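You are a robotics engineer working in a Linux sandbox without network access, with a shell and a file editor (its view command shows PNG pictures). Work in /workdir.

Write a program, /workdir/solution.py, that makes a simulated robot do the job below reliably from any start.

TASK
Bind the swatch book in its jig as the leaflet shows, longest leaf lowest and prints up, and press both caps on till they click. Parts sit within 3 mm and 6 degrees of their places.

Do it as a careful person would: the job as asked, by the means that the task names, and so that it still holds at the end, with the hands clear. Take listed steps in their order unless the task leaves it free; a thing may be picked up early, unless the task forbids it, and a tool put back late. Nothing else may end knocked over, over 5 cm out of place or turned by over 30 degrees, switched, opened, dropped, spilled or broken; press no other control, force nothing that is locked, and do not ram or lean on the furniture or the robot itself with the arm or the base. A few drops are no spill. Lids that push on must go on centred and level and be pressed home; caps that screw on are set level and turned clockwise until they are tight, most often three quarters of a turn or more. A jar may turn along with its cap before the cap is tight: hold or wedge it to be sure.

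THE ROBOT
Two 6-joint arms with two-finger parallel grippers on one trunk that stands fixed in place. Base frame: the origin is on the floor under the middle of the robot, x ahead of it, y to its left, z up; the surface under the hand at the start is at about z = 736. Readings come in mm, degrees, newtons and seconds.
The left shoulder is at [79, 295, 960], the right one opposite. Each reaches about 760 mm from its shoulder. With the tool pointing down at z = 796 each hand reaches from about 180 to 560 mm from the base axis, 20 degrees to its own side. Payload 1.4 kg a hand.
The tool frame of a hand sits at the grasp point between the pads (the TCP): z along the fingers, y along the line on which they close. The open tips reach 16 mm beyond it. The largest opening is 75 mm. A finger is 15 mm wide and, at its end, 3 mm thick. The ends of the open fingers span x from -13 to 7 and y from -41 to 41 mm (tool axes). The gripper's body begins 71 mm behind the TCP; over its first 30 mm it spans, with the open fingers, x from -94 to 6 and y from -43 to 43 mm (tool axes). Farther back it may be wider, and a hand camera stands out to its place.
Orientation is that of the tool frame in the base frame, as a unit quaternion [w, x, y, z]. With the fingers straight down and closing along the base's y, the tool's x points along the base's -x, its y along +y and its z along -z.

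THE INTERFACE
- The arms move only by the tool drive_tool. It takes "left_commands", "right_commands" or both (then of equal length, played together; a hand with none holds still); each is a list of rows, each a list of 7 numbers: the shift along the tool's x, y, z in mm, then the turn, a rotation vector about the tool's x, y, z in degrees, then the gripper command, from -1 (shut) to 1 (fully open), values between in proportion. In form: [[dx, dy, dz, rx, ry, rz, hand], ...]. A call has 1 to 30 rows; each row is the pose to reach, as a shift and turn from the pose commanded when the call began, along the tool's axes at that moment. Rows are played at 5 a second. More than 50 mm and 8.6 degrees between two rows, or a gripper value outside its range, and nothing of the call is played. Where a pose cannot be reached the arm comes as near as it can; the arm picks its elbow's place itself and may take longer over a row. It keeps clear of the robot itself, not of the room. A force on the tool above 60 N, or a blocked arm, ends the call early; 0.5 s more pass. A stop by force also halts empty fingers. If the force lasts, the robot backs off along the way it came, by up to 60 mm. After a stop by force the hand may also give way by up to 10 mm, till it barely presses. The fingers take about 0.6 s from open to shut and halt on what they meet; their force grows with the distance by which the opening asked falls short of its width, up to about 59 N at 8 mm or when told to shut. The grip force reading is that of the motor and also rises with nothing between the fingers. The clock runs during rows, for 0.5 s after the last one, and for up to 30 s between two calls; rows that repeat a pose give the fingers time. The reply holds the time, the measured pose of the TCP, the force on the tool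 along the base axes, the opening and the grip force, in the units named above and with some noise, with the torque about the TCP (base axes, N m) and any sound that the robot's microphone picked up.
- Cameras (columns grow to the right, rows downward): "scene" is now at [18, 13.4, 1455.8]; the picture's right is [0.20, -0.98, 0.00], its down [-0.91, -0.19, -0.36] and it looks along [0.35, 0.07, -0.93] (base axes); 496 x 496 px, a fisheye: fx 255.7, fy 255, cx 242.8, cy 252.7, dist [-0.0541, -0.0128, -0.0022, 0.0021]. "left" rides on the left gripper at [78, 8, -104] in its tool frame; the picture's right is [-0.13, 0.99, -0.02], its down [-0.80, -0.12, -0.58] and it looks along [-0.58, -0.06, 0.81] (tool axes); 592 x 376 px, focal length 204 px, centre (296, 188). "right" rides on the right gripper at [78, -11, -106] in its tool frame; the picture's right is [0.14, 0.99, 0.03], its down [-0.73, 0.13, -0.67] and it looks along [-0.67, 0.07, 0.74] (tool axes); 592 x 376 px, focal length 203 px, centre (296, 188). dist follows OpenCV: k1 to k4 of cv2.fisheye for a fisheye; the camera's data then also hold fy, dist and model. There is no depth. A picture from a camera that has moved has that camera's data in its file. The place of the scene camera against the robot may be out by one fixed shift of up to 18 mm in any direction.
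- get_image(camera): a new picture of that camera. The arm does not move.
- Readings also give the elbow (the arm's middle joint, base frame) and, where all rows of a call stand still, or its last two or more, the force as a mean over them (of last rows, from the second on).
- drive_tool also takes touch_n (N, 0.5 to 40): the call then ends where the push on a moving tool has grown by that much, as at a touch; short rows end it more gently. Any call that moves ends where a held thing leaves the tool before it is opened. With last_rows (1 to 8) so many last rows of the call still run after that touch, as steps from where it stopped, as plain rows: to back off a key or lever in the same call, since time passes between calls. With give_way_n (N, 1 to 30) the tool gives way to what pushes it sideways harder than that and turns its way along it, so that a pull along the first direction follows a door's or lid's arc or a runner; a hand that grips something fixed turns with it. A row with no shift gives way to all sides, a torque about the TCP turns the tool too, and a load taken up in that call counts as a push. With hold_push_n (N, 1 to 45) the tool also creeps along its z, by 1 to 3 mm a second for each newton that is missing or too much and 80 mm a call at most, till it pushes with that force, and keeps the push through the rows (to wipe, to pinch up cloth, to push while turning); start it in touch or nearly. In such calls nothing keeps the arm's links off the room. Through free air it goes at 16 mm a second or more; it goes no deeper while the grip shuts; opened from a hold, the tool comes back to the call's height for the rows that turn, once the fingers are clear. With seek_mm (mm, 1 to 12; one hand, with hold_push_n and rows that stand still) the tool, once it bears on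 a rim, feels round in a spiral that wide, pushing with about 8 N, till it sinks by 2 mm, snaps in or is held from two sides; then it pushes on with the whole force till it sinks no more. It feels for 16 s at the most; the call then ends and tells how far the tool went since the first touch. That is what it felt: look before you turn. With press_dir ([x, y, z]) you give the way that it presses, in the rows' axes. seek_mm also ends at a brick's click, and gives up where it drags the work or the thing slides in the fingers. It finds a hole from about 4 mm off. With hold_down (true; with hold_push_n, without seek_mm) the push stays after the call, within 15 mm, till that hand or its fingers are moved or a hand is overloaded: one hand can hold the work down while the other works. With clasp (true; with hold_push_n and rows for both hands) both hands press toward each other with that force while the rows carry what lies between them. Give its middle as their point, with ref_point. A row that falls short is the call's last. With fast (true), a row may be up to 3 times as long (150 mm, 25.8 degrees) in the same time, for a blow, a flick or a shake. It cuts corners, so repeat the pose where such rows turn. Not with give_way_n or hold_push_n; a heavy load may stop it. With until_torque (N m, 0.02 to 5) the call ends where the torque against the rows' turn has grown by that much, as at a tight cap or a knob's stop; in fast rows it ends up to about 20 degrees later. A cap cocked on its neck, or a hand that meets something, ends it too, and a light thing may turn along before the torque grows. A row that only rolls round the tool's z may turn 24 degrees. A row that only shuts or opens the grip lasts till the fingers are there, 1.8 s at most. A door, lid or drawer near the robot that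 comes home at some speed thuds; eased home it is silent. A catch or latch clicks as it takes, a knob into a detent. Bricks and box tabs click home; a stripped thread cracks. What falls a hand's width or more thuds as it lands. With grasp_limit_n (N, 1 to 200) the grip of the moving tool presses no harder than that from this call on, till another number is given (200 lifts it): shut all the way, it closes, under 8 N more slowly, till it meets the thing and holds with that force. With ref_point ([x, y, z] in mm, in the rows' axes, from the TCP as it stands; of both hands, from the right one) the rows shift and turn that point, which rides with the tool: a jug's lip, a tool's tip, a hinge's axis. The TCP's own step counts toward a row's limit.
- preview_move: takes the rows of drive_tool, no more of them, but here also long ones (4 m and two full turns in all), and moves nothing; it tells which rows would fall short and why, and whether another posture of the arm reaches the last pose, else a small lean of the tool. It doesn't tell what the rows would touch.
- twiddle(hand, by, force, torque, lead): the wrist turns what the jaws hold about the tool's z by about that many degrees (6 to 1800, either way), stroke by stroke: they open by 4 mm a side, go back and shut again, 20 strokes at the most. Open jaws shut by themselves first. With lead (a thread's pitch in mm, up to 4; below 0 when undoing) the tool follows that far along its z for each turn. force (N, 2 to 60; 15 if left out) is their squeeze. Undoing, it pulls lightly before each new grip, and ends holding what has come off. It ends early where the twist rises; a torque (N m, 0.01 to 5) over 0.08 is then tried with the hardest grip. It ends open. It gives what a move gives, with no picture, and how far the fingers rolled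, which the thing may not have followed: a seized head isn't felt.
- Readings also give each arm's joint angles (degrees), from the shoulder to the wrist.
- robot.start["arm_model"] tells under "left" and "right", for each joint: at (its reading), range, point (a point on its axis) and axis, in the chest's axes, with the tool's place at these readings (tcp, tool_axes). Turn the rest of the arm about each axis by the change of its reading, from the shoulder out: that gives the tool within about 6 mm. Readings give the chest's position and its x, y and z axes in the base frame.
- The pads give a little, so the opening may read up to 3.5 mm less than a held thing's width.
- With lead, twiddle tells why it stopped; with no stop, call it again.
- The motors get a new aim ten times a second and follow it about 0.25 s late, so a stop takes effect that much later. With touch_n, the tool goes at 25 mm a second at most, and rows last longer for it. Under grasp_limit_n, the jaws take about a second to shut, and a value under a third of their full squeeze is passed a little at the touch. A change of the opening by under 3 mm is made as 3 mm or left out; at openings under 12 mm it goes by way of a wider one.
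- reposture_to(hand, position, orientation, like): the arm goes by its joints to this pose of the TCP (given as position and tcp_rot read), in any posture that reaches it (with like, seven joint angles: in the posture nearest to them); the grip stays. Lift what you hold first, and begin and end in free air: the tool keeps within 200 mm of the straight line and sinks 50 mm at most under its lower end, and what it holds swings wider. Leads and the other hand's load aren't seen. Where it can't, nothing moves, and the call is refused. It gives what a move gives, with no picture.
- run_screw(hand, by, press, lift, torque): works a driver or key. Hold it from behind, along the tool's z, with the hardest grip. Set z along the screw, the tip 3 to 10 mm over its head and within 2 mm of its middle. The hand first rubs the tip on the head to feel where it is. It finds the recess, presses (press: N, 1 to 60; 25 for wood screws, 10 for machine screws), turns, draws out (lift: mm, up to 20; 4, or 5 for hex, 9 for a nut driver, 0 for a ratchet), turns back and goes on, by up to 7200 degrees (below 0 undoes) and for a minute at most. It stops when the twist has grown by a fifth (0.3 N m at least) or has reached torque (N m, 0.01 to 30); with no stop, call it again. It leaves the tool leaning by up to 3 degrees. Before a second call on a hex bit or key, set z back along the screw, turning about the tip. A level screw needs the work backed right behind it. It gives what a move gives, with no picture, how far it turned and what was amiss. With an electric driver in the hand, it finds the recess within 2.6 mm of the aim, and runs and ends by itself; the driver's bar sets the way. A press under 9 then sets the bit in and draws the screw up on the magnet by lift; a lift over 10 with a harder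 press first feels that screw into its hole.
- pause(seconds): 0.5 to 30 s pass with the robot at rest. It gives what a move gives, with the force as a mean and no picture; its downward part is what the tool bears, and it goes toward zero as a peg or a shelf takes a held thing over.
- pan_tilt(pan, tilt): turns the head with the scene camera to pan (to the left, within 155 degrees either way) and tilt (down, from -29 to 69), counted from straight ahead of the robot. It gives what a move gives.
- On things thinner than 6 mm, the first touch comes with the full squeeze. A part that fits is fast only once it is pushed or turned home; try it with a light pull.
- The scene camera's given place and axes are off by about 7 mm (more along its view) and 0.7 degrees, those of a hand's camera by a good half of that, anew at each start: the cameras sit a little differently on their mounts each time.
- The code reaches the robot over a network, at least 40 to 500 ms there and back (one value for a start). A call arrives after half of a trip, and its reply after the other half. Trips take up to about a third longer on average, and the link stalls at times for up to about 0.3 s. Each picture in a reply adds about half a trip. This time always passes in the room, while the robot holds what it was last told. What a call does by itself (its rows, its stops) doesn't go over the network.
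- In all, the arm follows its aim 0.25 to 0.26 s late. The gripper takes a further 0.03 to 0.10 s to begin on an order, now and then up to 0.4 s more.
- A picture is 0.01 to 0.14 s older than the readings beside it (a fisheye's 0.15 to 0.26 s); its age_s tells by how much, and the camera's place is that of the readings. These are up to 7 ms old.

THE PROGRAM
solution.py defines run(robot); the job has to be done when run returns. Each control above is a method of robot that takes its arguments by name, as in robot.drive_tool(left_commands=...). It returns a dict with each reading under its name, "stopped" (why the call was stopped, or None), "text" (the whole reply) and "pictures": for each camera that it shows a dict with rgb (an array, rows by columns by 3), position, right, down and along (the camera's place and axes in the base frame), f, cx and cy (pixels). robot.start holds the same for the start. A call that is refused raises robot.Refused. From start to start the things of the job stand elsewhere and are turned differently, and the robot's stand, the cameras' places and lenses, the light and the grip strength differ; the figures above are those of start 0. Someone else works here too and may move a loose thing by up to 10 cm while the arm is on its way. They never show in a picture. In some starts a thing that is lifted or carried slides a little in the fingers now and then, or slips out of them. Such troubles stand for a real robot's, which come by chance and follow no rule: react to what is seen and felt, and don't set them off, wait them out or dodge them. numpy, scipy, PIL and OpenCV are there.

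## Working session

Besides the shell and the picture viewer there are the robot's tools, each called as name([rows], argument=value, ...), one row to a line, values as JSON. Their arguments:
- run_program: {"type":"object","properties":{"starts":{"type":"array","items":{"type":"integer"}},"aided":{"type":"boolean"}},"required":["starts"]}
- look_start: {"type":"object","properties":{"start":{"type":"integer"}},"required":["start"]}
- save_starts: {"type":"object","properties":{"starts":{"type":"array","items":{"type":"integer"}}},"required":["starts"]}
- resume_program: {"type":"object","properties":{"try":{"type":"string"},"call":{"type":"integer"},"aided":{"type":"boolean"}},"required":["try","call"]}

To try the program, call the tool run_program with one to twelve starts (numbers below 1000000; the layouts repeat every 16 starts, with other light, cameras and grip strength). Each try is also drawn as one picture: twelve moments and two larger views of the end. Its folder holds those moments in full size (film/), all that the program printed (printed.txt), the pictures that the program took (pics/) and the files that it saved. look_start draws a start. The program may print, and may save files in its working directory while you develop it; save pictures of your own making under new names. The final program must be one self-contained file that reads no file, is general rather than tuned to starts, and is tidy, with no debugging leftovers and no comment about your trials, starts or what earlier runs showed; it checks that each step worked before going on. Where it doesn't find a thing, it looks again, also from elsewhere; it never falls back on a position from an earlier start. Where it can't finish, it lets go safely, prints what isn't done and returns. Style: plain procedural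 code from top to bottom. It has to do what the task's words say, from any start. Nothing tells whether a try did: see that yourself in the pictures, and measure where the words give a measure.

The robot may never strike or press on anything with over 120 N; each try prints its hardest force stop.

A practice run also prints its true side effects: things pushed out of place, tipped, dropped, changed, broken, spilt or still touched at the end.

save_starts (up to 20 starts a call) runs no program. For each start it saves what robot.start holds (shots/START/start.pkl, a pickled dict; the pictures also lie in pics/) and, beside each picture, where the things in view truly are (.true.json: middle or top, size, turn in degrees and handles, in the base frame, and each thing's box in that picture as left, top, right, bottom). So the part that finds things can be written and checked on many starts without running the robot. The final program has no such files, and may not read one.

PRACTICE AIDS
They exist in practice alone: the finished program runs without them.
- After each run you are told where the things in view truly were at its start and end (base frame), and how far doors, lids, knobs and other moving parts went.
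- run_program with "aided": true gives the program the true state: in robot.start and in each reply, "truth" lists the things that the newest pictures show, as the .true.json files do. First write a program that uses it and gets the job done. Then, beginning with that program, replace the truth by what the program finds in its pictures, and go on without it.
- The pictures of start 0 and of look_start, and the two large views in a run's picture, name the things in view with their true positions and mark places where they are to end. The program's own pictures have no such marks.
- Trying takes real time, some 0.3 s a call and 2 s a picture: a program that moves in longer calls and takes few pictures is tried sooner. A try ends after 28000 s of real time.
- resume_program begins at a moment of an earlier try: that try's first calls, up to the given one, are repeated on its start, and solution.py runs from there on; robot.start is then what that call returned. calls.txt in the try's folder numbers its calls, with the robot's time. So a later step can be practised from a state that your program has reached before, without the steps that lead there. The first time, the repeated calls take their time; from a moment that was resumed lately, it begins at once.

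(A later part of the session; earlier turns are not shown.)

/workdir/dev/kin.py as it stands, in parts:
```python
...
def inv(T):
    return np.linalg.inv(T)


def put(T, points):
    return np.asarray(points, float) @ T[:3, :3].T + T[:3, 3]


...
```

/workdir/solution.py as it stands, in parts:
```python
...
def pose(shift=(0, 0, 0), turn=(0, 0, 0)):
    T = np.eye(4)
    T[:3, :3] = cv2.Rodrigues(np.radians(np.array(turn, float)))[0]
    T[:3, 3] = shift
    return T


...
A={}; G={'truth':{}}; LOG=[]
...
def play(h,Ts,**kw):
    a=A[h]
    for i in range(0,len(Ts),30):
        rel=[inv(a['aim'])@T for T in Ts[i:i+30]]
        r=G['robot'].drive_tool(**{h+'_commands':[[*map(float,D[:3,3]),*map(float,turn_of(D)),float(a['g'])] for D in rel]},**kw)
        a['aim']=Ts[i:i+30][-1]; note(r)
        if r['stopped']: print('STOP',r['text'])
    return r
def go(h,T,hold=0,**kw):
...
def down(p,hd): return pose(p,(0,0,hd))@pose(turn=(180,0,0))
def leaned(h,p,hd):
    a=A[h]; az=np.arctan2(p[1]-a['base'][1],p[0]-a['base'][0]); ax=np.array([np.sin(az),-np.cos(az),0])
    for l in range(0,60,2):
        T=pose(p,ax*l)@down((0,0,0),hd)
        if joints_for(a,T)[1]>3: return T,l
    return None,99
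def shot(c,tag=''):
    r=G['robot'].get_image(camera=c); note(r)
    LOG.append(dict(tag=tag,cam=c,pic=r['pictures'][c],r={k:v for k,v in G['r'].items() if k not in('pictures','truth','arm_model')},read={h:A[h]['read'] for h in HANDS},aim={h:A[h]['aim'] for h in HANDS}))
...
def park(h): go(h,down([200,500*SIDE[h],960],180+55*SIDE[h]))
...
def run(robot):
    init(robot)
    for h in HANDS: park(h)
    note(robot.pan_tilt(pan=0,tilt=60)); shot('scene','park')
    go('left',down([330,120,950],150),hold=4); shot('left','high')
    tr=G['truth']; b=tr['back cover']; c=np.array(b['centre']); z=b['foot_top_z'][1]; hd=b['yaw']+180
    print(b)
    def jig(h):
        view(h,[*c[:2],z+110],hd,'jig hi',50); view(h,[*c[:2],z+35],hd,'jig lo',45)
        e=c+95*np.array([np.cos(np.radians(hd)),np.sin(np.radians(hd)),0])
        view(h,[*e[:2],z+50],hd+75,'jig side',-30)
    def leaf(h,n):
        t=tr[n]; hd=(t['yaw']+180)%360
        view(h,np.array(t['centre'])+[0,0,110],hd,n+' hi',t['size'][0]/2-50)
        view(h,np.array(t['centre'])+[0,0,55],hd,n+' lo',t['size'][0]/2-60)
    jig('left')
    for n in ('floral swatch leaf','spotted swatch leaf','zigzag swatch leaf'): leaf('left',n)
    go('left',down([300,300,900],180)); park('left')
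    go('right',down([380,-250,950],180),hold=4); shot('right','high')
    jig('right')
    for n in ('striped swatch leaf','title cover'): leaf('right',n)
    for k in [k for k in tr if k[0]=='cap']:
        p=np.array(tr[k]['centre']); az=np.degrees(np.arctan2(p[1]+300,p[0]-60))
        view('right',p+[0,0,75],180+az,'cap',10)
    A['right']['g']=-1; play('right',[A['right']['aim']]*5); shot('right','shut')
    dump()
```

run_program(starts=[0,7,13,15], aided=true)

```text
start 0: the program ran to its end; ended at 88 s after 64 calls; force stops 0; side effects: none; picture: runs/007_start0/film.png
truly, at the start (base frame, mm): floral swatch leaf middle [366.0, 336.0, 757.0], turned -69.0 degrees; striped swatch leaf middle [312.0, -208.0, 758.0], turned 80.0 degrees; spotted swatch leaf middle [452.0, 369.0, 753.0], turned -70.0 degrees; zigzag swatch leaf middle [281.0, 303.0, 741.0], turned -69.0 degrees; title cover middle [419.0, -199.0, 758.0], turned 99.0 degrees; post cap middle [290.0, -21.0, 744.0], turned -54.0 degrees; post cap middle [566.0, -248.0, 744.0], turned 26.0 degrees; back cover middle [381.0, 73.0, 764.0], turned -93.0 degrees; short leaf rest middle [377.0, -206.0, 746.0], turned -83.0 degrees; long leaf rest middle [405.0, 381.0, 745.0], turned -20.0 degrees; leaflet middle [716.0, 136.0, 864.0], turned -108.0 degrees
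truly, at the end (base frame, mm): floral swatch leaf middle [366.0, 336.0, 757.0], turned -69.0 degrees; striped swatch leaf middle [312.0, -208.0, 758.0], turned 80.0 degrees; spotted swatch leaf middle [452.0, 369.0, 753.0], turned -70.0 degrees; zigzag swatch leaf middle [281.0, 303.0, 741.0], turned -69.0 degrees; title cover middle [419.0, -199.0, 758.0], turned 99.0 degrees; post cap middle [290.0, -21.0, 744.0], turned -54.0 degrees; post cap middle [566.0, -248.0, 744.0], turned 26.0 degrees; short leaf rest middle [377.0, -206.0, 746.0], turned -83.0 degrees; checked fabric bolt middle [770.0, -454.0, 763.0], turned -6.0 degrees; long leaf rest middle [405.0, 381.0, 745.0], turned -20.0 degrees; back cover middle [381.0, 73.0, 764.0], turned -93.0 degrees; leaflet middle [716.0, 136.0, 864.0], turned -108.0 degrees

start 7: the program ran to its end; ended at 110 s after 62 calls; force stops 0; side effects: none; picture: runs/007_start7/film.png
truly, at the start (base frame, mm): floral swatch leaf middle [390.0, 205.0, 753.0], turned -84.0 degrees; striped swatch leaf middle [365.0, -394.0, 754.0], turned 124.0 degrees; spotted swatch leaf middle [476.0, 214.0, 753.0], turned -84.0 degrees; zigzag swatch leaf middle [327.0, 161.0, 753.0], turned -75.0 degrees; title cover middle [451.0, -346.0, 754.0], turned 125.0 degrees; post cap middle [361.0, -201.0, 739.0], turned -78.0 degrees; post cap middle [610.0, -286.0, 739.0], turned 99.0 degrees; back cover middle [433.0, -65.0, 754.0], turned -87.0 degrees; short leaf rest middle [414.0, -375.0, 742.0], turned -54.0 degrees; long leaf rest middle [408.0, 185.0, 741.0], turned -74.0 degrees
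truly, at the end (base frame, mm): floral swatch leaf middle [390.0, 205.0, 753.0], turned -84.0 degrees; striped swatch leaf middle [365.0, -394.0, 754.0], turned 124.0 degrees; spotted swatch leaf middle [476.0, 214.0, 753.0], turned -84.0 degrees; zigzag swatch leaf middle [327.0, 161.0, 753.0], turned -75.0 degrees; title cover middle [451.0, -346.0, 754.0], turned 125.0 degrees; post cap middle [610.0, -286.0, 739.0], turned 99.0 degrees; short leaf rest middle [414.0, -375.0, 742.0], turned -54.0 degrees; back cover middle [433.0, -65.0, 754.0], turned -87.0 degrees; leaflet middle [749.0, 42.0, 861.0], turned -90.0 degrees; checked fabric bolt middle [838.0, -573.0, 758.0], turned 3.0 degrees; long leaf rest middle [408.0, 185.0, 741.0], turned -74.0 degrees

start 13: the program ran to its end; ended at 97 s after 64 calls; force stops 0; side effects: none; picture: runs/007_start13/film.png
truly, at the start (base frame, mm): floral swatch leaf middle [538.0, 334.0, 767.0], turned -68.0 degrees; striped swatch leaf middle [493.0, -352.0, 766.0], turned 100.0 degrees; spotted swatch leaf middle [624.0, 369.0, 767.0], turned -68.0 degrees; zigzag swatch leaf middle [430.0, 289.0, 767.0], turned -49.0 degrees; title cover middle [575.0, -346.0, 766.0], turned 117.0 degrees; post cap middle [578.0, -81.0, 752.0], turned -166.0 degrees; post cap middle [524.0, -201.0, 752.0], turned -107.0 degrees; short leaf rest middle [538.0, -362.0, 755.0], turned -63.0 degrees; long leaf rest middle [538.0, 334.0, 755.0], turned -68.0 degrees
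truly, at the end (base frame, mm): floral swatch leaf middle [538.0, 334.0, 767.0], turned -68.0 degrees; striped swatch leaf middle [493.0, -352.0, 766.0], turned 100.0 degrees; spotted swatch leaf middle [624.0, 369.0, 767.0], turned -68.0 degrees; zigzag swatch leaf middle [430.0, 289.0, 767.0], turned -49.0 degrees; title cover middle [575.0, -346.0, 766.0], turned 117.0 degrees; post cap middle [578.0, -81.0, 752.0], turned -166.0 degrees; post cap middle [524.0, -201.0, 752.0], turned -107.0 degrees; short leaf rest middle [538.0, -362.0, 755.0], turned -63.0 degrees; back cover middle [528.0, 3.0, 767.0], turned -93.0 degrees; leaflet middle [822.0, -44.0, 876.0], turned -83.0 degrees; long leaf rest middle [538.0, 334.0, 755.0], turned -68.0 degrees

start 15: the program ran to its end; ended at 87 s after 62 calls; force stops 0; side effects: none; picture: runs/007_start15/film.png
truly, at the start (base frame, mm): floral swatch leaf middle [529.0, 156.0, 757.0], turned -70.0 degrees; striped swatch leaf middle [421.0, -378.0, 757.0], turned 73.0 degrees; spotted swatch leaf middle [613.0, 187.0, 757.0], turned -70.0 degrees; zigzag swatch leaf middle [444.0, 126.0, 757.0], turned -70.0 degrees; title cover middle [510.0, -408.0, 757.0], turned -108.0 degrees; post cap middle [598.0, -326.0, 741.0], turned -83.0 degrees; post cap middle [389.0, -105.0, 741.0], turned -170.0 degrees; short leaf rest middle [465.0, -391.0, 744.0], turned -107.0 degrees; long leaf rest middle [529.0, 156.0, 744.0], turned -70.0 degrees
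truly, at the end (base frame, mm): floral swatch leaf middle [529.0, 156.0, 757.0], turned -70.0 degrees; striped swatch leaf middle [421.0, -378.0, 757.0], turned 73.0 degrees; spotted swatch leaf middle [613.0, 187.0, 757.0], turned -70.0 degrees; zigzag swatch leaf middle [444.0, 126.0, 757.0], turned -70.0 degrees; post cap middle [598.0, -326.0, 741.0], turned -83.0 degrees; post cap middle [389.0, -105.0, 741.0], turned -170.0 degrees; back cover middle [530.0, -109.0, 762.0], turned -93.0 degrees; short leaf rest middle [465.0, -391.0, 744.0], turned -107.0 degrees; long leaf rest middle [529.0, 156.0, 744.0], turned -70.0 degrees
```

```bash
cd /workdir; ls runs; for d in runs/00[6-9]*; do echo $d; cut -c1-200 $d/printed.txt | sed 's/swatch leaf//' | tr '\n' ';' | sed 's/  */ /g'; echo; done
```

```text
002_start1
003_start2
004_start2
005_start2
007_start0
007_start13
007_start15
007_start7
runs/007_start0
{'name': 'back cover', 'centre': [381.0, 73.0, 764.0], 'size': [242.0, 65.0, 36.0], 'yaw': -93.0, 'tilt': 0, 'foot_top_z': [746.0, 782.0]};left jig hi lean 0 dh 0;left jig lo lean 0 dh 0;left jig side lean 0 dh 0;left floral hi lean 0 dh 0;left floral lo lean 0 dh 0;left spotted hi lean 0 dh 0;left spotted lo lean 0 dh 0;left zigzag hi lean 0 dh 0;left zigzag lo lean 0 dh 0;right jig hi lean 0 dh 30;right jig lo lean 0 dh 30;right jig side lean 20 dh 0;right striped hi lean 0 dh 0;right striped lo lean 0 dh 0;right title cover hi lean 0 dh 0;right title cover lo lean 0 dh 0;right cap lean 0 dh 0;right cap lean 8 dh 0; ;
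runs/007_start13
{'name': 'back cover', 'centre': [528.0, 3.0, 767.0], 'size': [222.0, 59.0, 33.0], 'yaw': -93.0, 'tilt': 0, 'foot_top_z': [751.0, 784.0]};left jig hi lean 14 dh 0;left jig lo lean 10 dh 0;left jig side lean 18 dh 0;left floral hi lean 0 dh 0;left floral lo lean 0 dh 0;left spotted hi lean 18 dh 0;left spotted lo lean 16 dh 0;left zigzag hi lean 0 dh 0;left zigzag lo lean 0 dh 0;right jig hi lean 16 dh 20;right jig lo lean 10 dh 20;right jig side lean 36 dh 0;right striped hi lean 0 dh 0;right striped lo lean 0 dh 0;right title cover hi lean 0 dh -10;right title cover lo lean 0 dh -10;right cap lean 20 dh 0;right cap lean 0 dh 0; ;
runs/007_start15
{'name': 'back cover', 'centre': [530.0, -109.0, 762.0], 'size': [241.0, 64.0, 36.0], 'yaw': -93.0, 'tilt': 0, 'foot_top_z': [744.0, 780.0]};left jig hi lean 30 dh 0;left jig lo lean 26 dh 0;left jig side lean 30 dh 0;left floral hi lean 0 dh 0;left floral lo lean 0 dh 0;left spotted hi lean 16 dh 0;left spotted lo lean 16 dh 0;left zigzag hi lean 0 dh 0;left zigzag lo lean 0 dh 0;right jig hi lean 4 dh 10;right jig lo lean 16 dh 0;right jig side lean 22 dh 0;right striped hi lean 0 dh 0;right striped lo lean 0 dh 0;right title cover hi lean 0 dh 0;right title cover lo lean 0 dh 0;right cap lean 14 dh 0;right cap lean 0 dh 0; ;
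runs/007_start7
{'name': 'back cover', 'centre': [433.0, -65.0, 754.0], 'size': [210.0, 56.0, 32.0], 'yaw': -87.0, 'tilt': 0, 'foot_top_z': [738.0, 770.0]};left jig hi lean 4 dh 0;left jig lo lean 2 dh 0;left jig side lean 2 dh 0;left floral hi lean 0 dh 0;left floral lo lean 0 dh 0;left spotted hi lean 0 dh 0;left spotted lo lean 0 dh 0;left zigzag hi lean 0 dh 0;left zigzag lo lean 0 dh 0;right jig hi lean 0 dh 10;right jig lo lean 0 dh 10;right jig side lean 6 dh 0;right striped hi lean 0 dh -30;right striped lo lean 0 dh -30;right title cover hi lean 0 dh -10;right title cover lo lean 0 dh -10;right cap lean 0 dh 0;right cap lean 16 dh 0; ;
```

```bash
cd /workdir; cat > dev/tools.py <<'E'
import pickle,glob,numpy as np,cv2
np.set_printoptions(precision=2, suppress=True, linewidth=170)
def load(d): return pickle.load(open(f'/workdir/runs/{d}/log.pkl','rb'))
def sheet(ims,cols,out='/workdir/pics/a.png',labels=None):
    h=max(i.shape[0] for i in ims);w=max(i.shape[1] for i in ims)
    W=np.zeros((h*((len(ims)+cols-1)//cols),w*cols,3),np.uint8)
    for k,i in enumerate(ims):
        i=np.ascontiguousarray(np.clip(i,0,255).astype(np.uint8))
        if i.ndim==2: i=np.dstack([i]*3)
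        if labels:
            cv2.putText(i,str(labels[k]),(3,13),0,.45,(0,0,0),3);cv2.putText(i,str(labels[k]),(3,13),0,.45,(255,255,0),1)
        W[h*(k//cols):h*(k//cols)+i.shape[0],w*(k%cols):w*(k%cols)+i.shape[1]]=i
    cv2.imwrite(out,W[...,::-1])
def zoom(im,box,k): return cv2.resize(im[box[1]:box[3],box[0]:box[2]],None,fx=k,fy=k,interpolation=cv2.INTER_CUBIC)
E
cd dev; python3 -c "
from tools import *
I=[];L=[]
for s in (0,7):
    for e in load(f'007_start{s}')['log']:
        if e['tag'] in('jig lo','jig side') and e['cam']=='left': I.append(zoom(e['pic']['rgb'],(130,0,460,250),2.6));L.append(f'{s} '+e['tag'])
sheet(I,2,labels=L)"
```

```text
(no output)
```

View /workdir/pics/a.png

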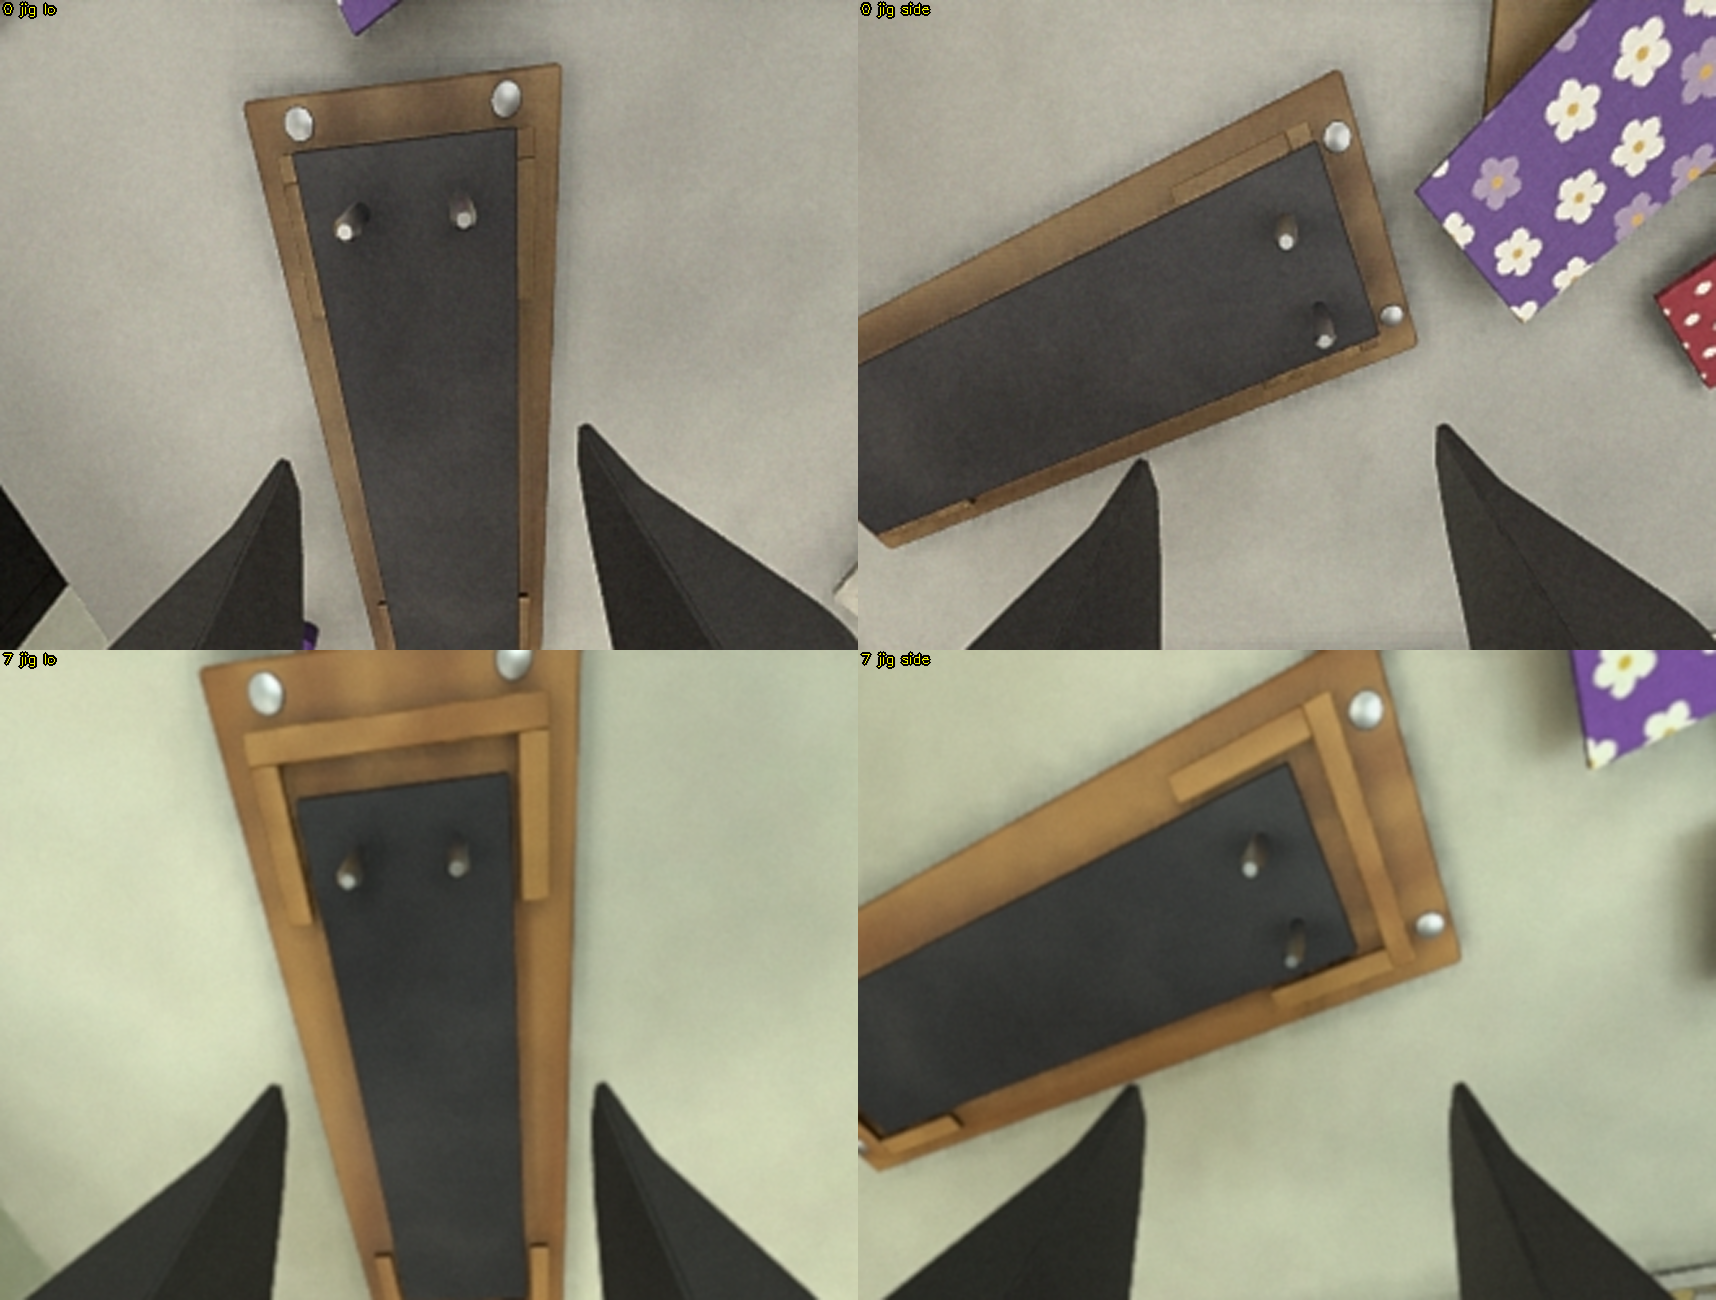

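```bash
cd /workdir; python3 - <<'E'
s=open('solution.py').read()
s=s.replace("""    go('left',down([300,300,900],180)); park('left')
""","""    go('left',down([300,300,900],180))
    A['left']['g']=-1; play('left',[A['left']['aim']]*5); shot('left','shut'); A['left']['g']=1
    park('left')
""")
s=s.replace("""shot('right','shut')
""","""shot('right','shut')
    if c[0]<395:
        A['right']['g']=1
        U,_=leaned('right',np.r_[A['right']['aim'][:2,3],900],180); go('right',U)
        go('left',down([330,60,920],180))
        go('right',down([330,-120,880],270)@pose(turn=(0,-40,0)))
        go('right',down([330,-40,880],270)@pose(turn=(0,-55,0)),hold=3); shot('right','fingers')
        go('left',down([330,60,850],180),hold=3); shot('right','fingers')
        go('left',down([330,60,850],90),hold=3); shot('right','fingers')
        A['left']['g']=-1; play('left',[A['left']['aim']]*5); shot('right','fingers')
""")
open('solution.py','w').write(s)
E
cp solution.py dev/collect1.py
```

```text
(no output)
```

run_program(starts=[1,18,3,4,5,6,8,9,10,11,12,14], aided=true)

```text
start 1: the program ran to its end; ended at 91 s after 66 calls; force stops 0; side effects: none; picture: runs/008_start1/film.png
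truly, at the start (base frame, mm): floral swatch leaf middle [445.0, 367.0, 772.0], turned -82.0 degrees; striped swatch leaf middle [531.0, -214.0, 771.0], turned 94.0 degrees; spotted swatch leaf middle [536.0, 379.0, 772.0], turned -82.0 degrees; zigzag swatch leaf middle [354.0, 354.0, 772.0], turned -82.0 degrees; title cover middle [616.0, -205.0, 771.0], turned 96.0 degrees; post cap middle [529.0, 51.0, 755.0], turned 79.0 degrees; post cap middle [348.0, -33.0, 755.0], turned -95.0 degrees; long leaf rest middle [445.0, 367.0, 759.0], turned -82.0 degrees; short leaf rest middle [574.0, -211.0, 759.0], turned -86.0 degrees
truly, at the end (base frame, mm): floral swatch leaf middle [445.0, 367.0, 772.0], turned -82.0 degrees; striped swatch leaf middle [531.0, -214.0, 771.0], turned 94.0 degrees; spotted swatch leaf middle [536.0, 379.0, 772.0], turned -82.0 degrees; zigzag swatch leaf middle [354.0, 354.0, 772.0], turned -82.0 degrees; title cover middle [616.0, -205.0, 771.0], turned 96.0 degrees; post cap middle [529.0, 51.0, 755.0], turned 79.0 degrees; post cap middle [348.0, -33.0, 755.0], turned -95.0 degrees; back cover middle [465.0, 84.0, 770.0], turned -85.0 degrees; short leaf rest middle [574.0, -211.0, 759.0], turned -86.0 degrees; long leaf rest middle [445.0, 367.0, 759.0], turned -82.0 degrees; leaflet middle [778.0, 40.0, 876.0], turned -82.0 degrees

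start 18: the program ran to its end; ended at 98 s after 77 calls; force stops 0; side effects: none; picture: runs/008_start18/film.png
truly, at the start (base frame, mm): floral swatch leaf middle [289.0, 464.0, 757.0], turned -73.0 degrees; striped swatch leaf middle [372.0, -198.0, 759.0], turned 75.0 degrees; spotted swatch leaf middle [375.0, 490.0, 754.0], turned -73.0 degrees; zigzag swatch leaf middle [202.0, 438.0, 750.0], turned -75.0 degrees; title cover middle [465.0, -223.0, 759.0], turned 68.0 degrees; post cap middle [443.0, 72.0, 744.0], turned -15.0 degrees; post cap middle [281.0, 13.0, 744.0], turned 123.0 degrees; short leaf rest middle [417.0, -210.0, 747.0], turned -105.0 degrees; long leaf rest middle [346.0, 455.0, 746.0], turned -108.0 degrees; back cover middle [371.0, 123.0, 760.0], turned -83.0 degrees
truly, at the end (base frame, mm): floral swatch leaf middle [289.0, 464.0, 757.0], turned -73.0 degrees; striped swatch leaf middle [372.0, -198.0, 759.0], turned 75.0 degrees; spotted swatch leaf middle [375.0, 490.0, 754.0], turned -73.0 degrees; zigzag swatch leaf middle [202.0, 438.0, 750.0], turned -75.0 degrees; title cover middle [465.0, -223.0, 759.0], turned 68.0 degrees; post cap middle [443.0, 72.0, 744.0], turned -15.0 degrees; post cap middle [281.0, 13.0, 744.0], turned 123.0 degrees; back cover middle [371.0, 123.0, 760.0], turned -83.0 degrees; short leaf rest middle [417.0, -210.0, 747.0], turned -105.0 degrees; long leaf rest middle [346.0, 455.0, 746.0], turned -108.0 degrees; leaflet middle [718.0, 143.0, 877.0], turned -76.0 degrees

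start 3: the program ran to its end; ended at 101 s after 66 calls; force stops 0; side effects: none; picture: runs/008_start3/film.png
truly, at the start (base frame, mm): floral swatch leaf middle [348.0, 452.0, 769.0], turned -90.0 degrees; striped swatch leaf middle [431.0, -168.0, 766.0], turned 96.0 degrees; spotted swatch leaf middle [441.0, 451.0, 769.0], turned -90.0 degrees; zigzag swatch leaf middle [255.0, 456.0, 769.0], turned -112.0 degrees; title cover middle [507.0, -180.0, 766.0], turned 77.0 degrees; post cap middle [336.0, -68.0, 752.0], turned -131.0 degrees; post cap middle [501.0, -87.0, 752.0], turned 106.0 degrees; long leaf rest middle [348.0, 452.0, 756.0], turned -90.0 degrees; back cover middle [415.0, 135.0, 768.0], turned -83.0 degrees; short leaf rest middle [466.0, -172.0, 755.0], turned -103.0 degrees
truly, at the end (base frame, mm): floral swatch leaf middle [348.0, 452.0, 769.0], turned -90.0 degrees; striped swatch leaf middle [431.0, -168.0, 766.0], turned 96.0 degrees; spotted swatch leaf middle [441.0, 451.0, 769.0], turned -90.0 degrees; zigzag swatch leaf middle [255.0, 456.0, 769.0], turned -112.0 degrees; title cover middle [507.0, -180.0, 766.0], turned 77.0 degrees; post cap middle [336.0, -68.0, 752.0], turned -131.0 degrees; post cap middle [501.0, -87.0, 752.0], turned 106.0 degrees; short leaf rest middle [466.0, -172.0, 755.0], turned -103.0 degrees; long leaf rest middle [348.0, 452.0, 756.0], turned -90.0 degrees; back cover middle [415.0, 135.0, 768.0], turned -83.0 degrees; leaflet middle [748.0, 136.0, 883.0], turned -84.0 degrees; checked fabric bolt middle [859.0, -329.0, 822.0], turned 23.0 degrees

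start 4: the program ran to its end; ended at 88 s after 66 calls; force stops 0; side effects: none; picture: runs/008_start4/film.png
truly, at the start (base frame, mm): floral swatch leaf middle [495.0, 236.0, 767.0], turned -95.0 degrees; striped swatch leaf middle [393.0, -297.0, 768.0], turned 93.0 degrees; spotted swatch leaf middle [590.0, 228.0, 767.0], turned -95.0 degrees; zigzag swatch leaf middle [394.0, 226.0, 767.0], turned -91.0 degrees; title cover middle [482.0, -295.0, 768.0], turned -87.0 degrees; post cap middle [417.0, -444.0, 752.0], turned 65.0 degrees; post cap middle [551.0, -132.0, 752.0], turned -157.0 degrees; short leaf rest middle [439.0, -295.0, 755.0], turned -87.0 degrees; long leaf rest middle [495.0, 236.0, 755.0], turned -95.0 degrees
truly, at the end (base frame, mm): floral swatch leaf middle [495.0, 236.0, 767.0], turned -95.0 degrees; striped swatch leaf middle [393.0, -297.0, 768.0], turned 93.0 degrees; spotted swatch leaf middle [590.0, 228.0, 767.0], turned -95.0 degrees; zigzag swatch leaf middle [394.0, 226.0, 767.0], turned -91.0 degrees; title cover middle [482.0, -295.0, 768.0], turned -87.0 degrees; post cap middle [551.0, -132.0, 752.0], turned -157.0 degrees; back cover middle [488.0, -7.0, 772.0], turned -91.0 degrees; short leaf rest middle [439.0, -295.0, 755.0], turned -87.0 degrees; leaflet middle [781.0, -7.0, 882.0], turned -94.0 degrees; long leaf rest middle [495.0, 236.0, 755.0], turned -95.0 degrees

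start 5: the program ran to its end; ended at 101 s after 77 calls; force stops 0; side effects: none; picture: runs/008_start5/film.png
truly, at the start (base frame, mm): floral swatch leaf middle [328.0, 395.0, 759.0], turned -92.0 degrees; striped swatch leaf middle [291.0, -244.0, 758.0], turned 78.0 degrees; spotted swatch leaf middle [424.0, 392.0, 759.0], turned -92.0 degrees; zigzag swatch leaf middle [234.0, 398.0, 759.0], turned -110.0 degrees; title cover middle [374.0, -262.0, 758.0], turned 90.0 degrees; post cap middle [619.0, -208.0, 743.0], turned -4.0 degrees; post cap middle [529.0, 33.0, 743.0], turned -134.0 degrees; long leaf rest middle [328.0, 395.0, 747.0], turned -92.0 degrees; back cover middle [390.0, 52.0, 759.0], turned -85.0 degrees; short leaf rest middle [334.0, -253.0, 746.0], turned -102.0 degrees; leaflet middle [685.0, 116.0, 870.0], turned -90.0 degrees
truly, at the end (base frame, mm): floral swatch leaf middle [328.0, 395.0, 759.0], turned -92.0 degrees; striped swatch leaf middle [291.0, -244.0, 758.0], turned 78.0 degrees; spotted swatch leaf middle [424.0, 392.0, 759.0], turned -92.0 degrees; zigzag swatch leaf middle [234.0, 398.0, 759.0], turned -110.0 degrees; title cover middle [374.0, -262.0, 758.0], turned 90.0 degrees; post cap middle [619.0, -208.0, 743.0], turned -4.0 degrees; post cap middle [529.0, 33.0, 743.0], turned -134.0 degrees; back cover middle [390.0, 52.0, 759.0], turned -85.0 degrees; short leaf rest middle [334.0, -253.0, 746.0], turned -102.0 degrees; leaflet middle [685.0, 116.0, 870.0], turned -90.0 degrees; long leaf rest middle [328.0, 395.0, 747.0], turned -92.0 degrees

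start 6: the program ran to its end; ended at 113 s after 66 calls; force stops 0; side effects: none; picture: runs/008_start6/film.png
truly, at the start (base frame, mm): floral swatch leaf middle [433.0, 346.0, 755.0], turned -106.0 degrees; striped swatch leaf middle [360.0, -192.0, 755.0], turned 97.0 degrees; spotted swatch leaf middle [519.0, 321.0, 755.0], turned -106.0 degrees; zigzag swatch leaf middle [336.0, 392.0, 755.0], turned -121.0 degrees; title cover middle [471.0, -172.0, 755.0], turned -88.0 degrees; post cap middle [398.0, -63.0, 741.0], turned -162.0 degrees; post cap middle [493.0, -291.0, 741.0], turned -6.0 degrees; long leaf rest middle [433.0, 346.0, 743.0], turned -106.0 degrees; short leaf rest middle [423.0, -173.0, 743.0], turned -85.0 degrees
truly, at the end (base frame, mm): floral swatch leaf middle [433.0, 346.0, 755.0], turned -106.0 degrees; striped swatch leaf middle [360.0, -192.0, 755.0], turned 97.0 degrees; spotted swatch leaf middle [519.0, 321.0, 755.0], turned -106.0 degrees; zigzag swatch leaf middle [336.0, 392.0, 755.0], turned -121.0 degrees; title cover middle [471.0, -172.0, 755.0], turned -88.0 degrees; post cap middle [398.0, -63.0, 741.0], turned -162.0 degrees; post cap middle [493.0, -291.0, 741.0], turned -6.0 degrees; short leaf rest middle [423.0, -173.0, 743.0], turned -85.0 degrees; leaflet middle [661.0, 12.0, 863.0], turned -74.0 degrees; long leaf rest middle [433.0, 346.0, 743.0], turned -106.0 degrees; back cover middle [452.0, 66.0, 757.0], turned -85.0 degrees; checked fabric bolt middle [917.0, -395.0, 760.0], turned 2.0 degrees

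start 8: the program ran to its end; ended at 85 s after 64 calls; force stops 0; side effects: none; picture: runs/008_start8/film.png
truly, at the start (base frame, mm): floral swatch leaf middle [493.0, 255.0, 761.0], turned -102.0 degrees; striped swatch leaf middle [477.0, -331.0, 760.0], turned 72.0 degrees; spotted swatch leaf middle [577.0, 237.0, 761.0], turned -102.0 degrees; zigzag swatch leaf middle [409.0, 274.0, 761.0], turned -102.0 degrees; title cover middle [556.0, -381.0, 760.0], turned -131.0 degrees; post cap middle [582.0, -497.0, 745.0], turned -155.0 degrees; post cap middle [548.0, -194.0, 745.0], turned -3.0 degrees; short leaf rest middle [519.0, -355.0, 748.0], turned -126.0 degrees; long leaf rest middle [493.0, 255.0, 748.0], turned -102.0 degrees
truly, at the end (base frame, mm): floral swatch leaf middle [493.0, 255.0, 761.0], turned -102.0 degrees; striped swatch leaf middle [477.0, -331.0, 760.0], turned 72.0 degrees; spotted swatch leaf middle [577.0, 237.0, 761.0], turned -102.0 degrees; zigzag swatch leaf middle [409.0, 274.0, 761.0], turned -102.0 degrees; title cover middle [556.0, -381.0, 760.0], turned -131.0 degrees; post cap middle [655.0, -546.0, 745.0], turned -156.0 degrees; post cap middle [548.0, -194.0, 745.0], turned -3.0 degrees; back cover middle [471.0, -61.0, 760.0], turned -88.0 degrees; short leaf rest middle [519.0, -355.0, 748.0], turned -126.0 degrees; leaflet middle [797.0, -109.0, 868.0], turned -69.0 degrees; long leaf rest middle [493.0, 255.0, 748.0], turned -102.0 degrees

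start 9: the program ran to its end; ended at 94 s after 66 calls; force stops 0; side effects: none; picture: runs/008_start9/film.png
truly, at the start (base frame, mm): floral swatch leaf middle [360.0, 281.0, 754.0], turned -57.0 degrees; striped swatch leaf middle [311.0, -235.0, 751.0], turned 85.0 degrees; spotted swatch leaf middle [430.0, 328.0, 754.0], turned -57.0 degrees; zigzag swatch leaf middle [290.0, 235.0, 754.0], turned -57.0 degrees; title cover middle [400.0, -227.0, 751.0], turned 83.0 degrees; post cap middle [373.0, -375.0, 738.0], turned -60.0 degrees; post cap middle [324.0, -109.0, 738.0], turned 158.0 degrees; short leaf rest middle [360.0, -219.0, 740.0], turned -103.0 degrees; back cover middle [402.0, 30.0, 754.0], turned -85.0 degrees; long leaf rest middle [360.0, 281.0, 741.0], turned -57.0 degrees; leaflet middle [694.0, 113.0, 855.0], turned -76.0 degrees
truly, at the end (base frame, mm): floral swatch leaf middle [360.0, 281.0, 754.0], turned -57.0 degrees; striped swatch leaf middle [311.0, -235.0, 751.0], turned 85.0 degrees; spotted swatch leaf middle [430.0, 328.0, 754.0], turned -57.0 degrees; zigzag swatch leaf middle [290.0, 235.0, 754.0], turned -57.0 degrees; title cover middle [400.0, -227.0, 751.0], turned 83.0 degrees; post cap middle [324.0, -109.0, 738.0], turned 158.0 degrees; short leaf rest middle [360.0, -219.0, 740.0], turned -103.0 degrees; back cover middle [402.0, 30.0, 754.0], turned -85.0 degrees; long leaf rest middle [360.0, 281.0, 741.0], turned -57.0 degrees; leaflet middle [694.0, 113.0, 855.0], turned -76.0 degrees

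start 10: the program ran to its end; ended at 109 s after 77 calls; force stops 0; side effects: none; picture: runs/008_start10/film.png
truly, at the start (base frame, mm): floral swatch leaf middle [404.0, 260.0, 763.0], turned -105.0 degrees; striped swatch leaf middle [267.0, -261.0, 760.0], turned 75.0 degrees; spotted swatch leaf middle [489.0, 237.0, 763.0], turned -105.0 degrees; zigzag swatch leaf middle [315.0, 298.0, 763.0], turned -115.0 degrees; title cover middle [357.0, -260.0, 760.0], turned 86.0 degrees; post cap middle [446.0, -360.0, 747.0], turned -155.0 degrees; post cap middle [528.0, -385.0, 747.0], turned 172.0 degrees; back cover middle [386.0, -25.0, 763.0], turned -96.0 degrees; long leaf rest middle [404.0, 260.0, 750.0], turned -105.0 degrees; short leaf rest middle [312.0, -248.0, 749.0], turned -106.0 degrees; leaflet middle [683.0, 14.0, 878.0], turned -104.0 degrees
truly, at the end (base frame, mm): floral swatch leaf middle [404.0, 260.0, 763.0], turned -105.0 degrees; striped swatch leaf middle [267.0, -261.0, 760.0], turned 75.0 degrees; spotted swatch leaf middle [489.0, 237.0, 763.0], turned -105.0 degrees; zigzag swatch leaf middle [315.0, 298.0, 763.0], turned -115.0 degrees; title cover middle [357.0, -260.0, 760.0], turned 86.0 degrees; post cap middle [446.0, -360.0, 747.0], turned -155.0 degrees; post cap middle [528.0, -385.0, 747.0], turned 172.0 degrees; back cover middle [386.0, -25.0, 763.0], turned -96.0 degrees; long leaf rest middle [404.0, 260.0, 750.0], turned -105.0 degrees; short leaf rest middle [312.0, -248.0, 749.0], turned -106.0 degrees; leaflet middle [683.0, 14.0, 878.0], turned -104.0 degrees

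start 11: the program ran to its end; ended at 102 s after 66 calls; force stops 0; side effects: none; picture: runs/008_start11/film.png
truly, at the start (base frame, mm): floral swatch leaf middle [490.0, 263.0, 771.0], turned -67.0 degrees; striped swatch leaf middle [450.0, -300.0, 771.0], turned 111.0 degrees; spotted swatch leaf middle [572.0, 298.0, 771.0], turned -67.0 degrees; zigzag swatch leaf middle [394.0, 239.0, 771.0], turned -80.0 degrees; title cover middle [539.0, -267.0, 771.0], turned -56.0 degrees; post cap middle [351.0, 10.0, 756.0], turned -2.0 degrees; post cap middle [754.0, -247.0, 756.0], turned 69.0 degrees; short leaf rest middle [494.0, -284.0, 759.0], turned -69.0 degrees; long leaf rest middle [490.0, 263.0, 759.0], turned -67.0 degrees
truly, at the end (base frame, mm): floral swatch leaf middle [490.0, 263.0, 771.0], turned -67.0 degrees; striped swatch leaf middle [450.0, -300.0, 771.0], turned 111.0 degrees; spotted swatch leaf middle [572.0, 298.0, 771.0], turned -67.0 degrees; zigzag swatch leaf middle [394.0, 239.0, 771.0], turned -80.0 degrees; title cover middle [539.0, -267.0, 771.0], turned -56.0 degrees; post cap middle [351.0, 10.0, 756.0], turned -2.0 degrees; post cap middle [754.0, -247.0, 756.0], turned 69.0 degrees; short leaf rest middle [494.0, -284.0, 759.0], turned -69.0 degrees; leaflet middle [823.0, 38.0, 890.0], turned -97.0 degrees; checked fabric bolt middle [888.0, -510.0, 773.0], turned -5.0 degrees; back cover middle [484.0, 0.0, 776.0], turned -98.0 degrees; long leaf rest middle [490.0, 263.0, 759.0], turned -67.0 degrees

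start 12: the program ran to its end; ended at 90 s after 66 calls; force stops 0; side effects: none; picture: runs/008_start12/film.png
truly, at the start (base frame, mm): floral swatch leaf middle [509.0, 392.0, 766.0], turned -72.0 degrees; striped swatch leaf middle [365.0, -257.0, 767.0], turned 87.0 degrees; spotted swatch leaf middle [599.0, 421.0, 766.0], turned -72.0 degrees; zigzag swatch leaf middle [418.0, 362.0, 760.0], turned -72.0 degrees; title cover middle [453.0, -257.0, 767.0], turned 85.0 degrees; post cap middle [464.0, -374.0, 751.0], turned 77.0 degrees; post cap middle [485.0, -107.0, 751.0], turned -79.0 degrees; short leaf rest middle [410.0, -259.0, 755.0], turned -93.0 degrees; long leaf rest middle [521.0, 373.0, 754.0], turned -52.0 degrees
truly, at the end (base frame, mm): floral swatch leaf middle [509.0, 392.0, 766.0], turned -72.0 degrees; striped swatch leaf middle [365.0, -257.0, 767.0], turned 87.0 degrees; spotted swatch leaf middle [599.0, 421.0, 766.0], turned -72.0 degrees; zigzag swatch leaf middle [418.0, 362.0, 760.0], turned -72.0 degrees; title cover middle [453.0, -257.0, 767.0], turned 85.0 degrees; post cap middle [485.0, -107.0, 751.0], turned -79.0 degrees; back cover middle [482.0, 42.0, 767.0], turned -94.0 degrees; short leaf rest middle [410.0, -259.0, 755.0], turned -93.0 degrees; leaflet middle [676.0, -54.0, 878.0], turned -82.0 degrees; long leaf rest middle [521.0, 373.0, 754.0], turned -52.0 degrees

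start 14: the program ran to its end; ended at 97 s after 66 calls; force stops 0; side effects: none; picture: runs/008_start14/film.png
truly, at the start (base frame, mm): floral swatch leaf middle [455.0, 244.0, 760.0], turned -62.0 degrees; striped swatch leaf middle [386.0, -241.0, 760.0], turned 82.0 degrees; spotted swatch leaf middle [539.0, 289.0, 760.0], turned -62.0 degrees; zigzag swatch leaf middle [371.0, 199.0, 760.0], turned -62.0 degrees; title cover middle [471.0, -255.0, 760.0], turned -99.0 degrees; post cap middle [304.0, -202.0, 744.0], turned 29.0 degrees; post cap middle [412.0, 95.0, 744.0], turned -7.0 degrees; back cover middle [475.0, -11.0, 765.0], turned -93.0 degrees; short leaf rest middle [430.0, -247.0, 747.0], turned -98.0 degrees; long leaf rest middle [455.0, 244.0, 748.0], turned -62.0 degrees
truly, at the end (base frame, mm): floral swatch leaf middle [455.0, 244.0, 760.0], turned -62.0 degrees; striped swatch leaf middle [386.0, -241.0, 760.0], turned 82.0 degrees; spotted swatch leaf middle [539.0, 289.0, 760.0], turned -62.0 degrees; zigzag swatch leaf middle [371.0, 199.0, 760.0], turned -62.0 degrees; title cover middle [471.0, -255.0, 760.0], turned -99.0 degrees; post cap middle [304.0, -202.0, 744.0], turned 29.0 degrees; post cap middle [412.0, 95.0, 744.0], turned -7.0 degrees; back cover middle [475.0, -11.0, 765.0], turned -93.0 degrees; long leaf rest middle [455.0, 244.0, 748.0], turned -62.0 degrees; short leaf rest middle [430.0, -247.0, 747.0], turned -98.0 degrees; leaflet middle [800.0, 48.0, 870.0], turned -84.0 degrees
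```

```bash
cd /workdir
cd dev; python3 -c "
from tools import *
I=[];L=[]
for s in (18,):
    for e in load(f'008_start{s}')['log']:
        if e['tag'] in('fingers','shut'): I.append(zoom(e['pic']['rgb'],(96,0,496,376),1.5)[::-1,::-1]);L.append(f'{s} '+e['tag']+e['cam'])
sheet(I,3,labels=L)"
```

```text
(no output)
```

View /workdir/pics/a.png

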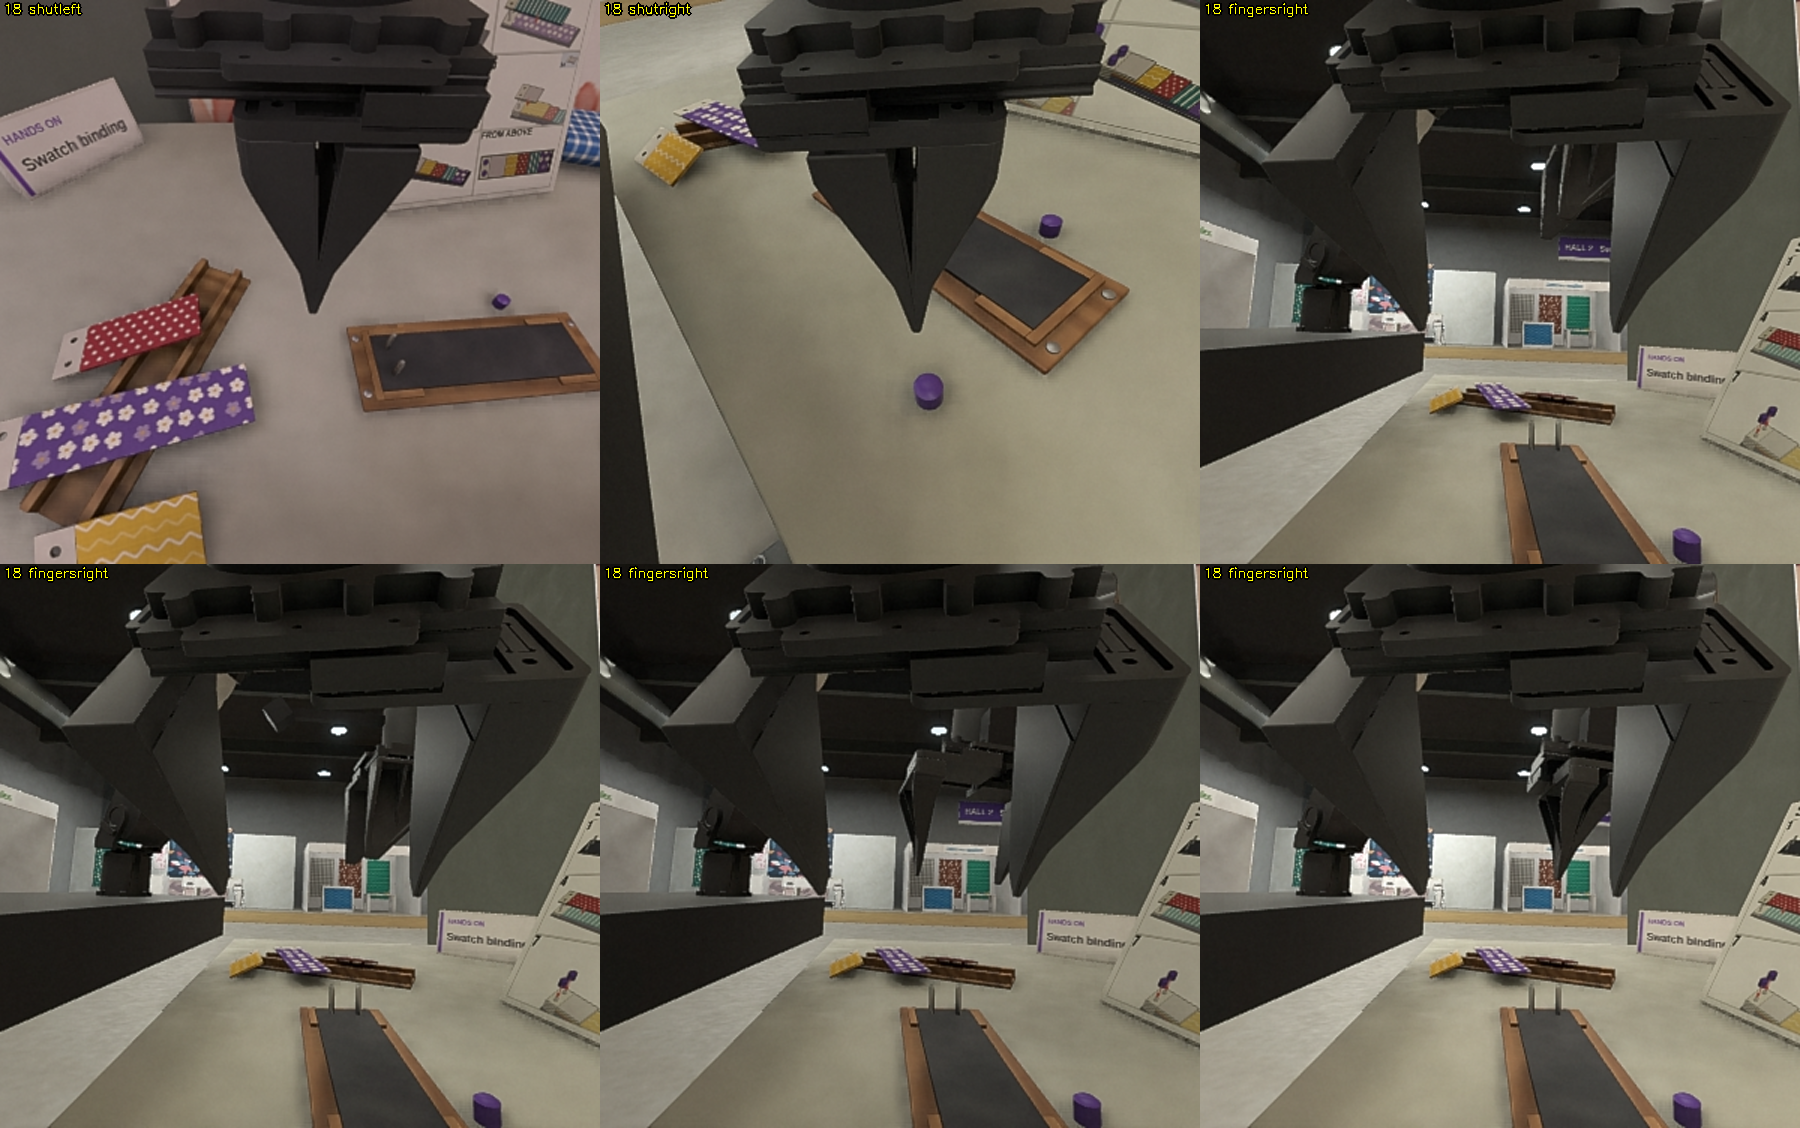

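```bash
cd /workdir/dev; cat > vis0.py <<'E'
from kin import *
from tools import *
def cam_pose(pic):
    T=pose(pic['position']); T[:3,:3]=Rotation.from_matrix(np.column_stack([pic['right'],pic['down'],pic['along']])).as_matrix(); return T
def pixels(pic,P):
    P=np.asarray(P,float)
    if 'dist' in pic:
        r=np.hypot(P[...,0],P[...,1])+1e-9; t=np.arctan2(r,P[...,2]); k=pic['dist']
        s=t*(1+k[0]*t**2+k[1]*t**4+k[2]*t**6+k[3]*t**8)/r
    else: s=1/np.maximum(P[...,2],1)
    return P[...,:2]*s[...,None]*[pic['f'],pic.get('fy',pic['f'])]+[pic['cx']-.5,pic['cy']-.5]
def sample(img,uv):
    uv=np.asarray(uv,np.float32)
    return cv2.remap(img,uv[...,0],uv[...,1],cv2.INTER_CUBIC,borderMode=cv2.BORDER_REPLICATE)
RUNS=[d.split('/')[-1] for d in sorted(glob.glob('/workdir/runs/00[78]_*'),key=lambda d:int(d.split('start')[-1])%16)]
E
python3 -c "
from vis0 import *
I=[];L=[]
for d in RUNS[1:5]:
    for e in load(d)['log']:
        if (e['tag'],e['cam']) in(('jig lo','left'),('shut','right')):
            pic=e['pic']; M=inv(e['read'][e['cam']])@cam_pose(pic)
            y,z=np.meshgrid(np.arange(-80,80,.25),np.arange(-75,30,.25))
            im=sample(pic['rgb'],pixels(pic,put(inv(M),np.dstack([6+0*y,y,z])))); im=(255*(im/255.)**.5).astype(np.uint8)
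            im[20::40,::4]=255; im[::4,::40]=255
            I.append(im);L.append(d+e['cam']+str(e['r'][e['cam']+'_grip_width']))
sheet(I[:6],2,labels=L)"
```

```text
(no output)
```

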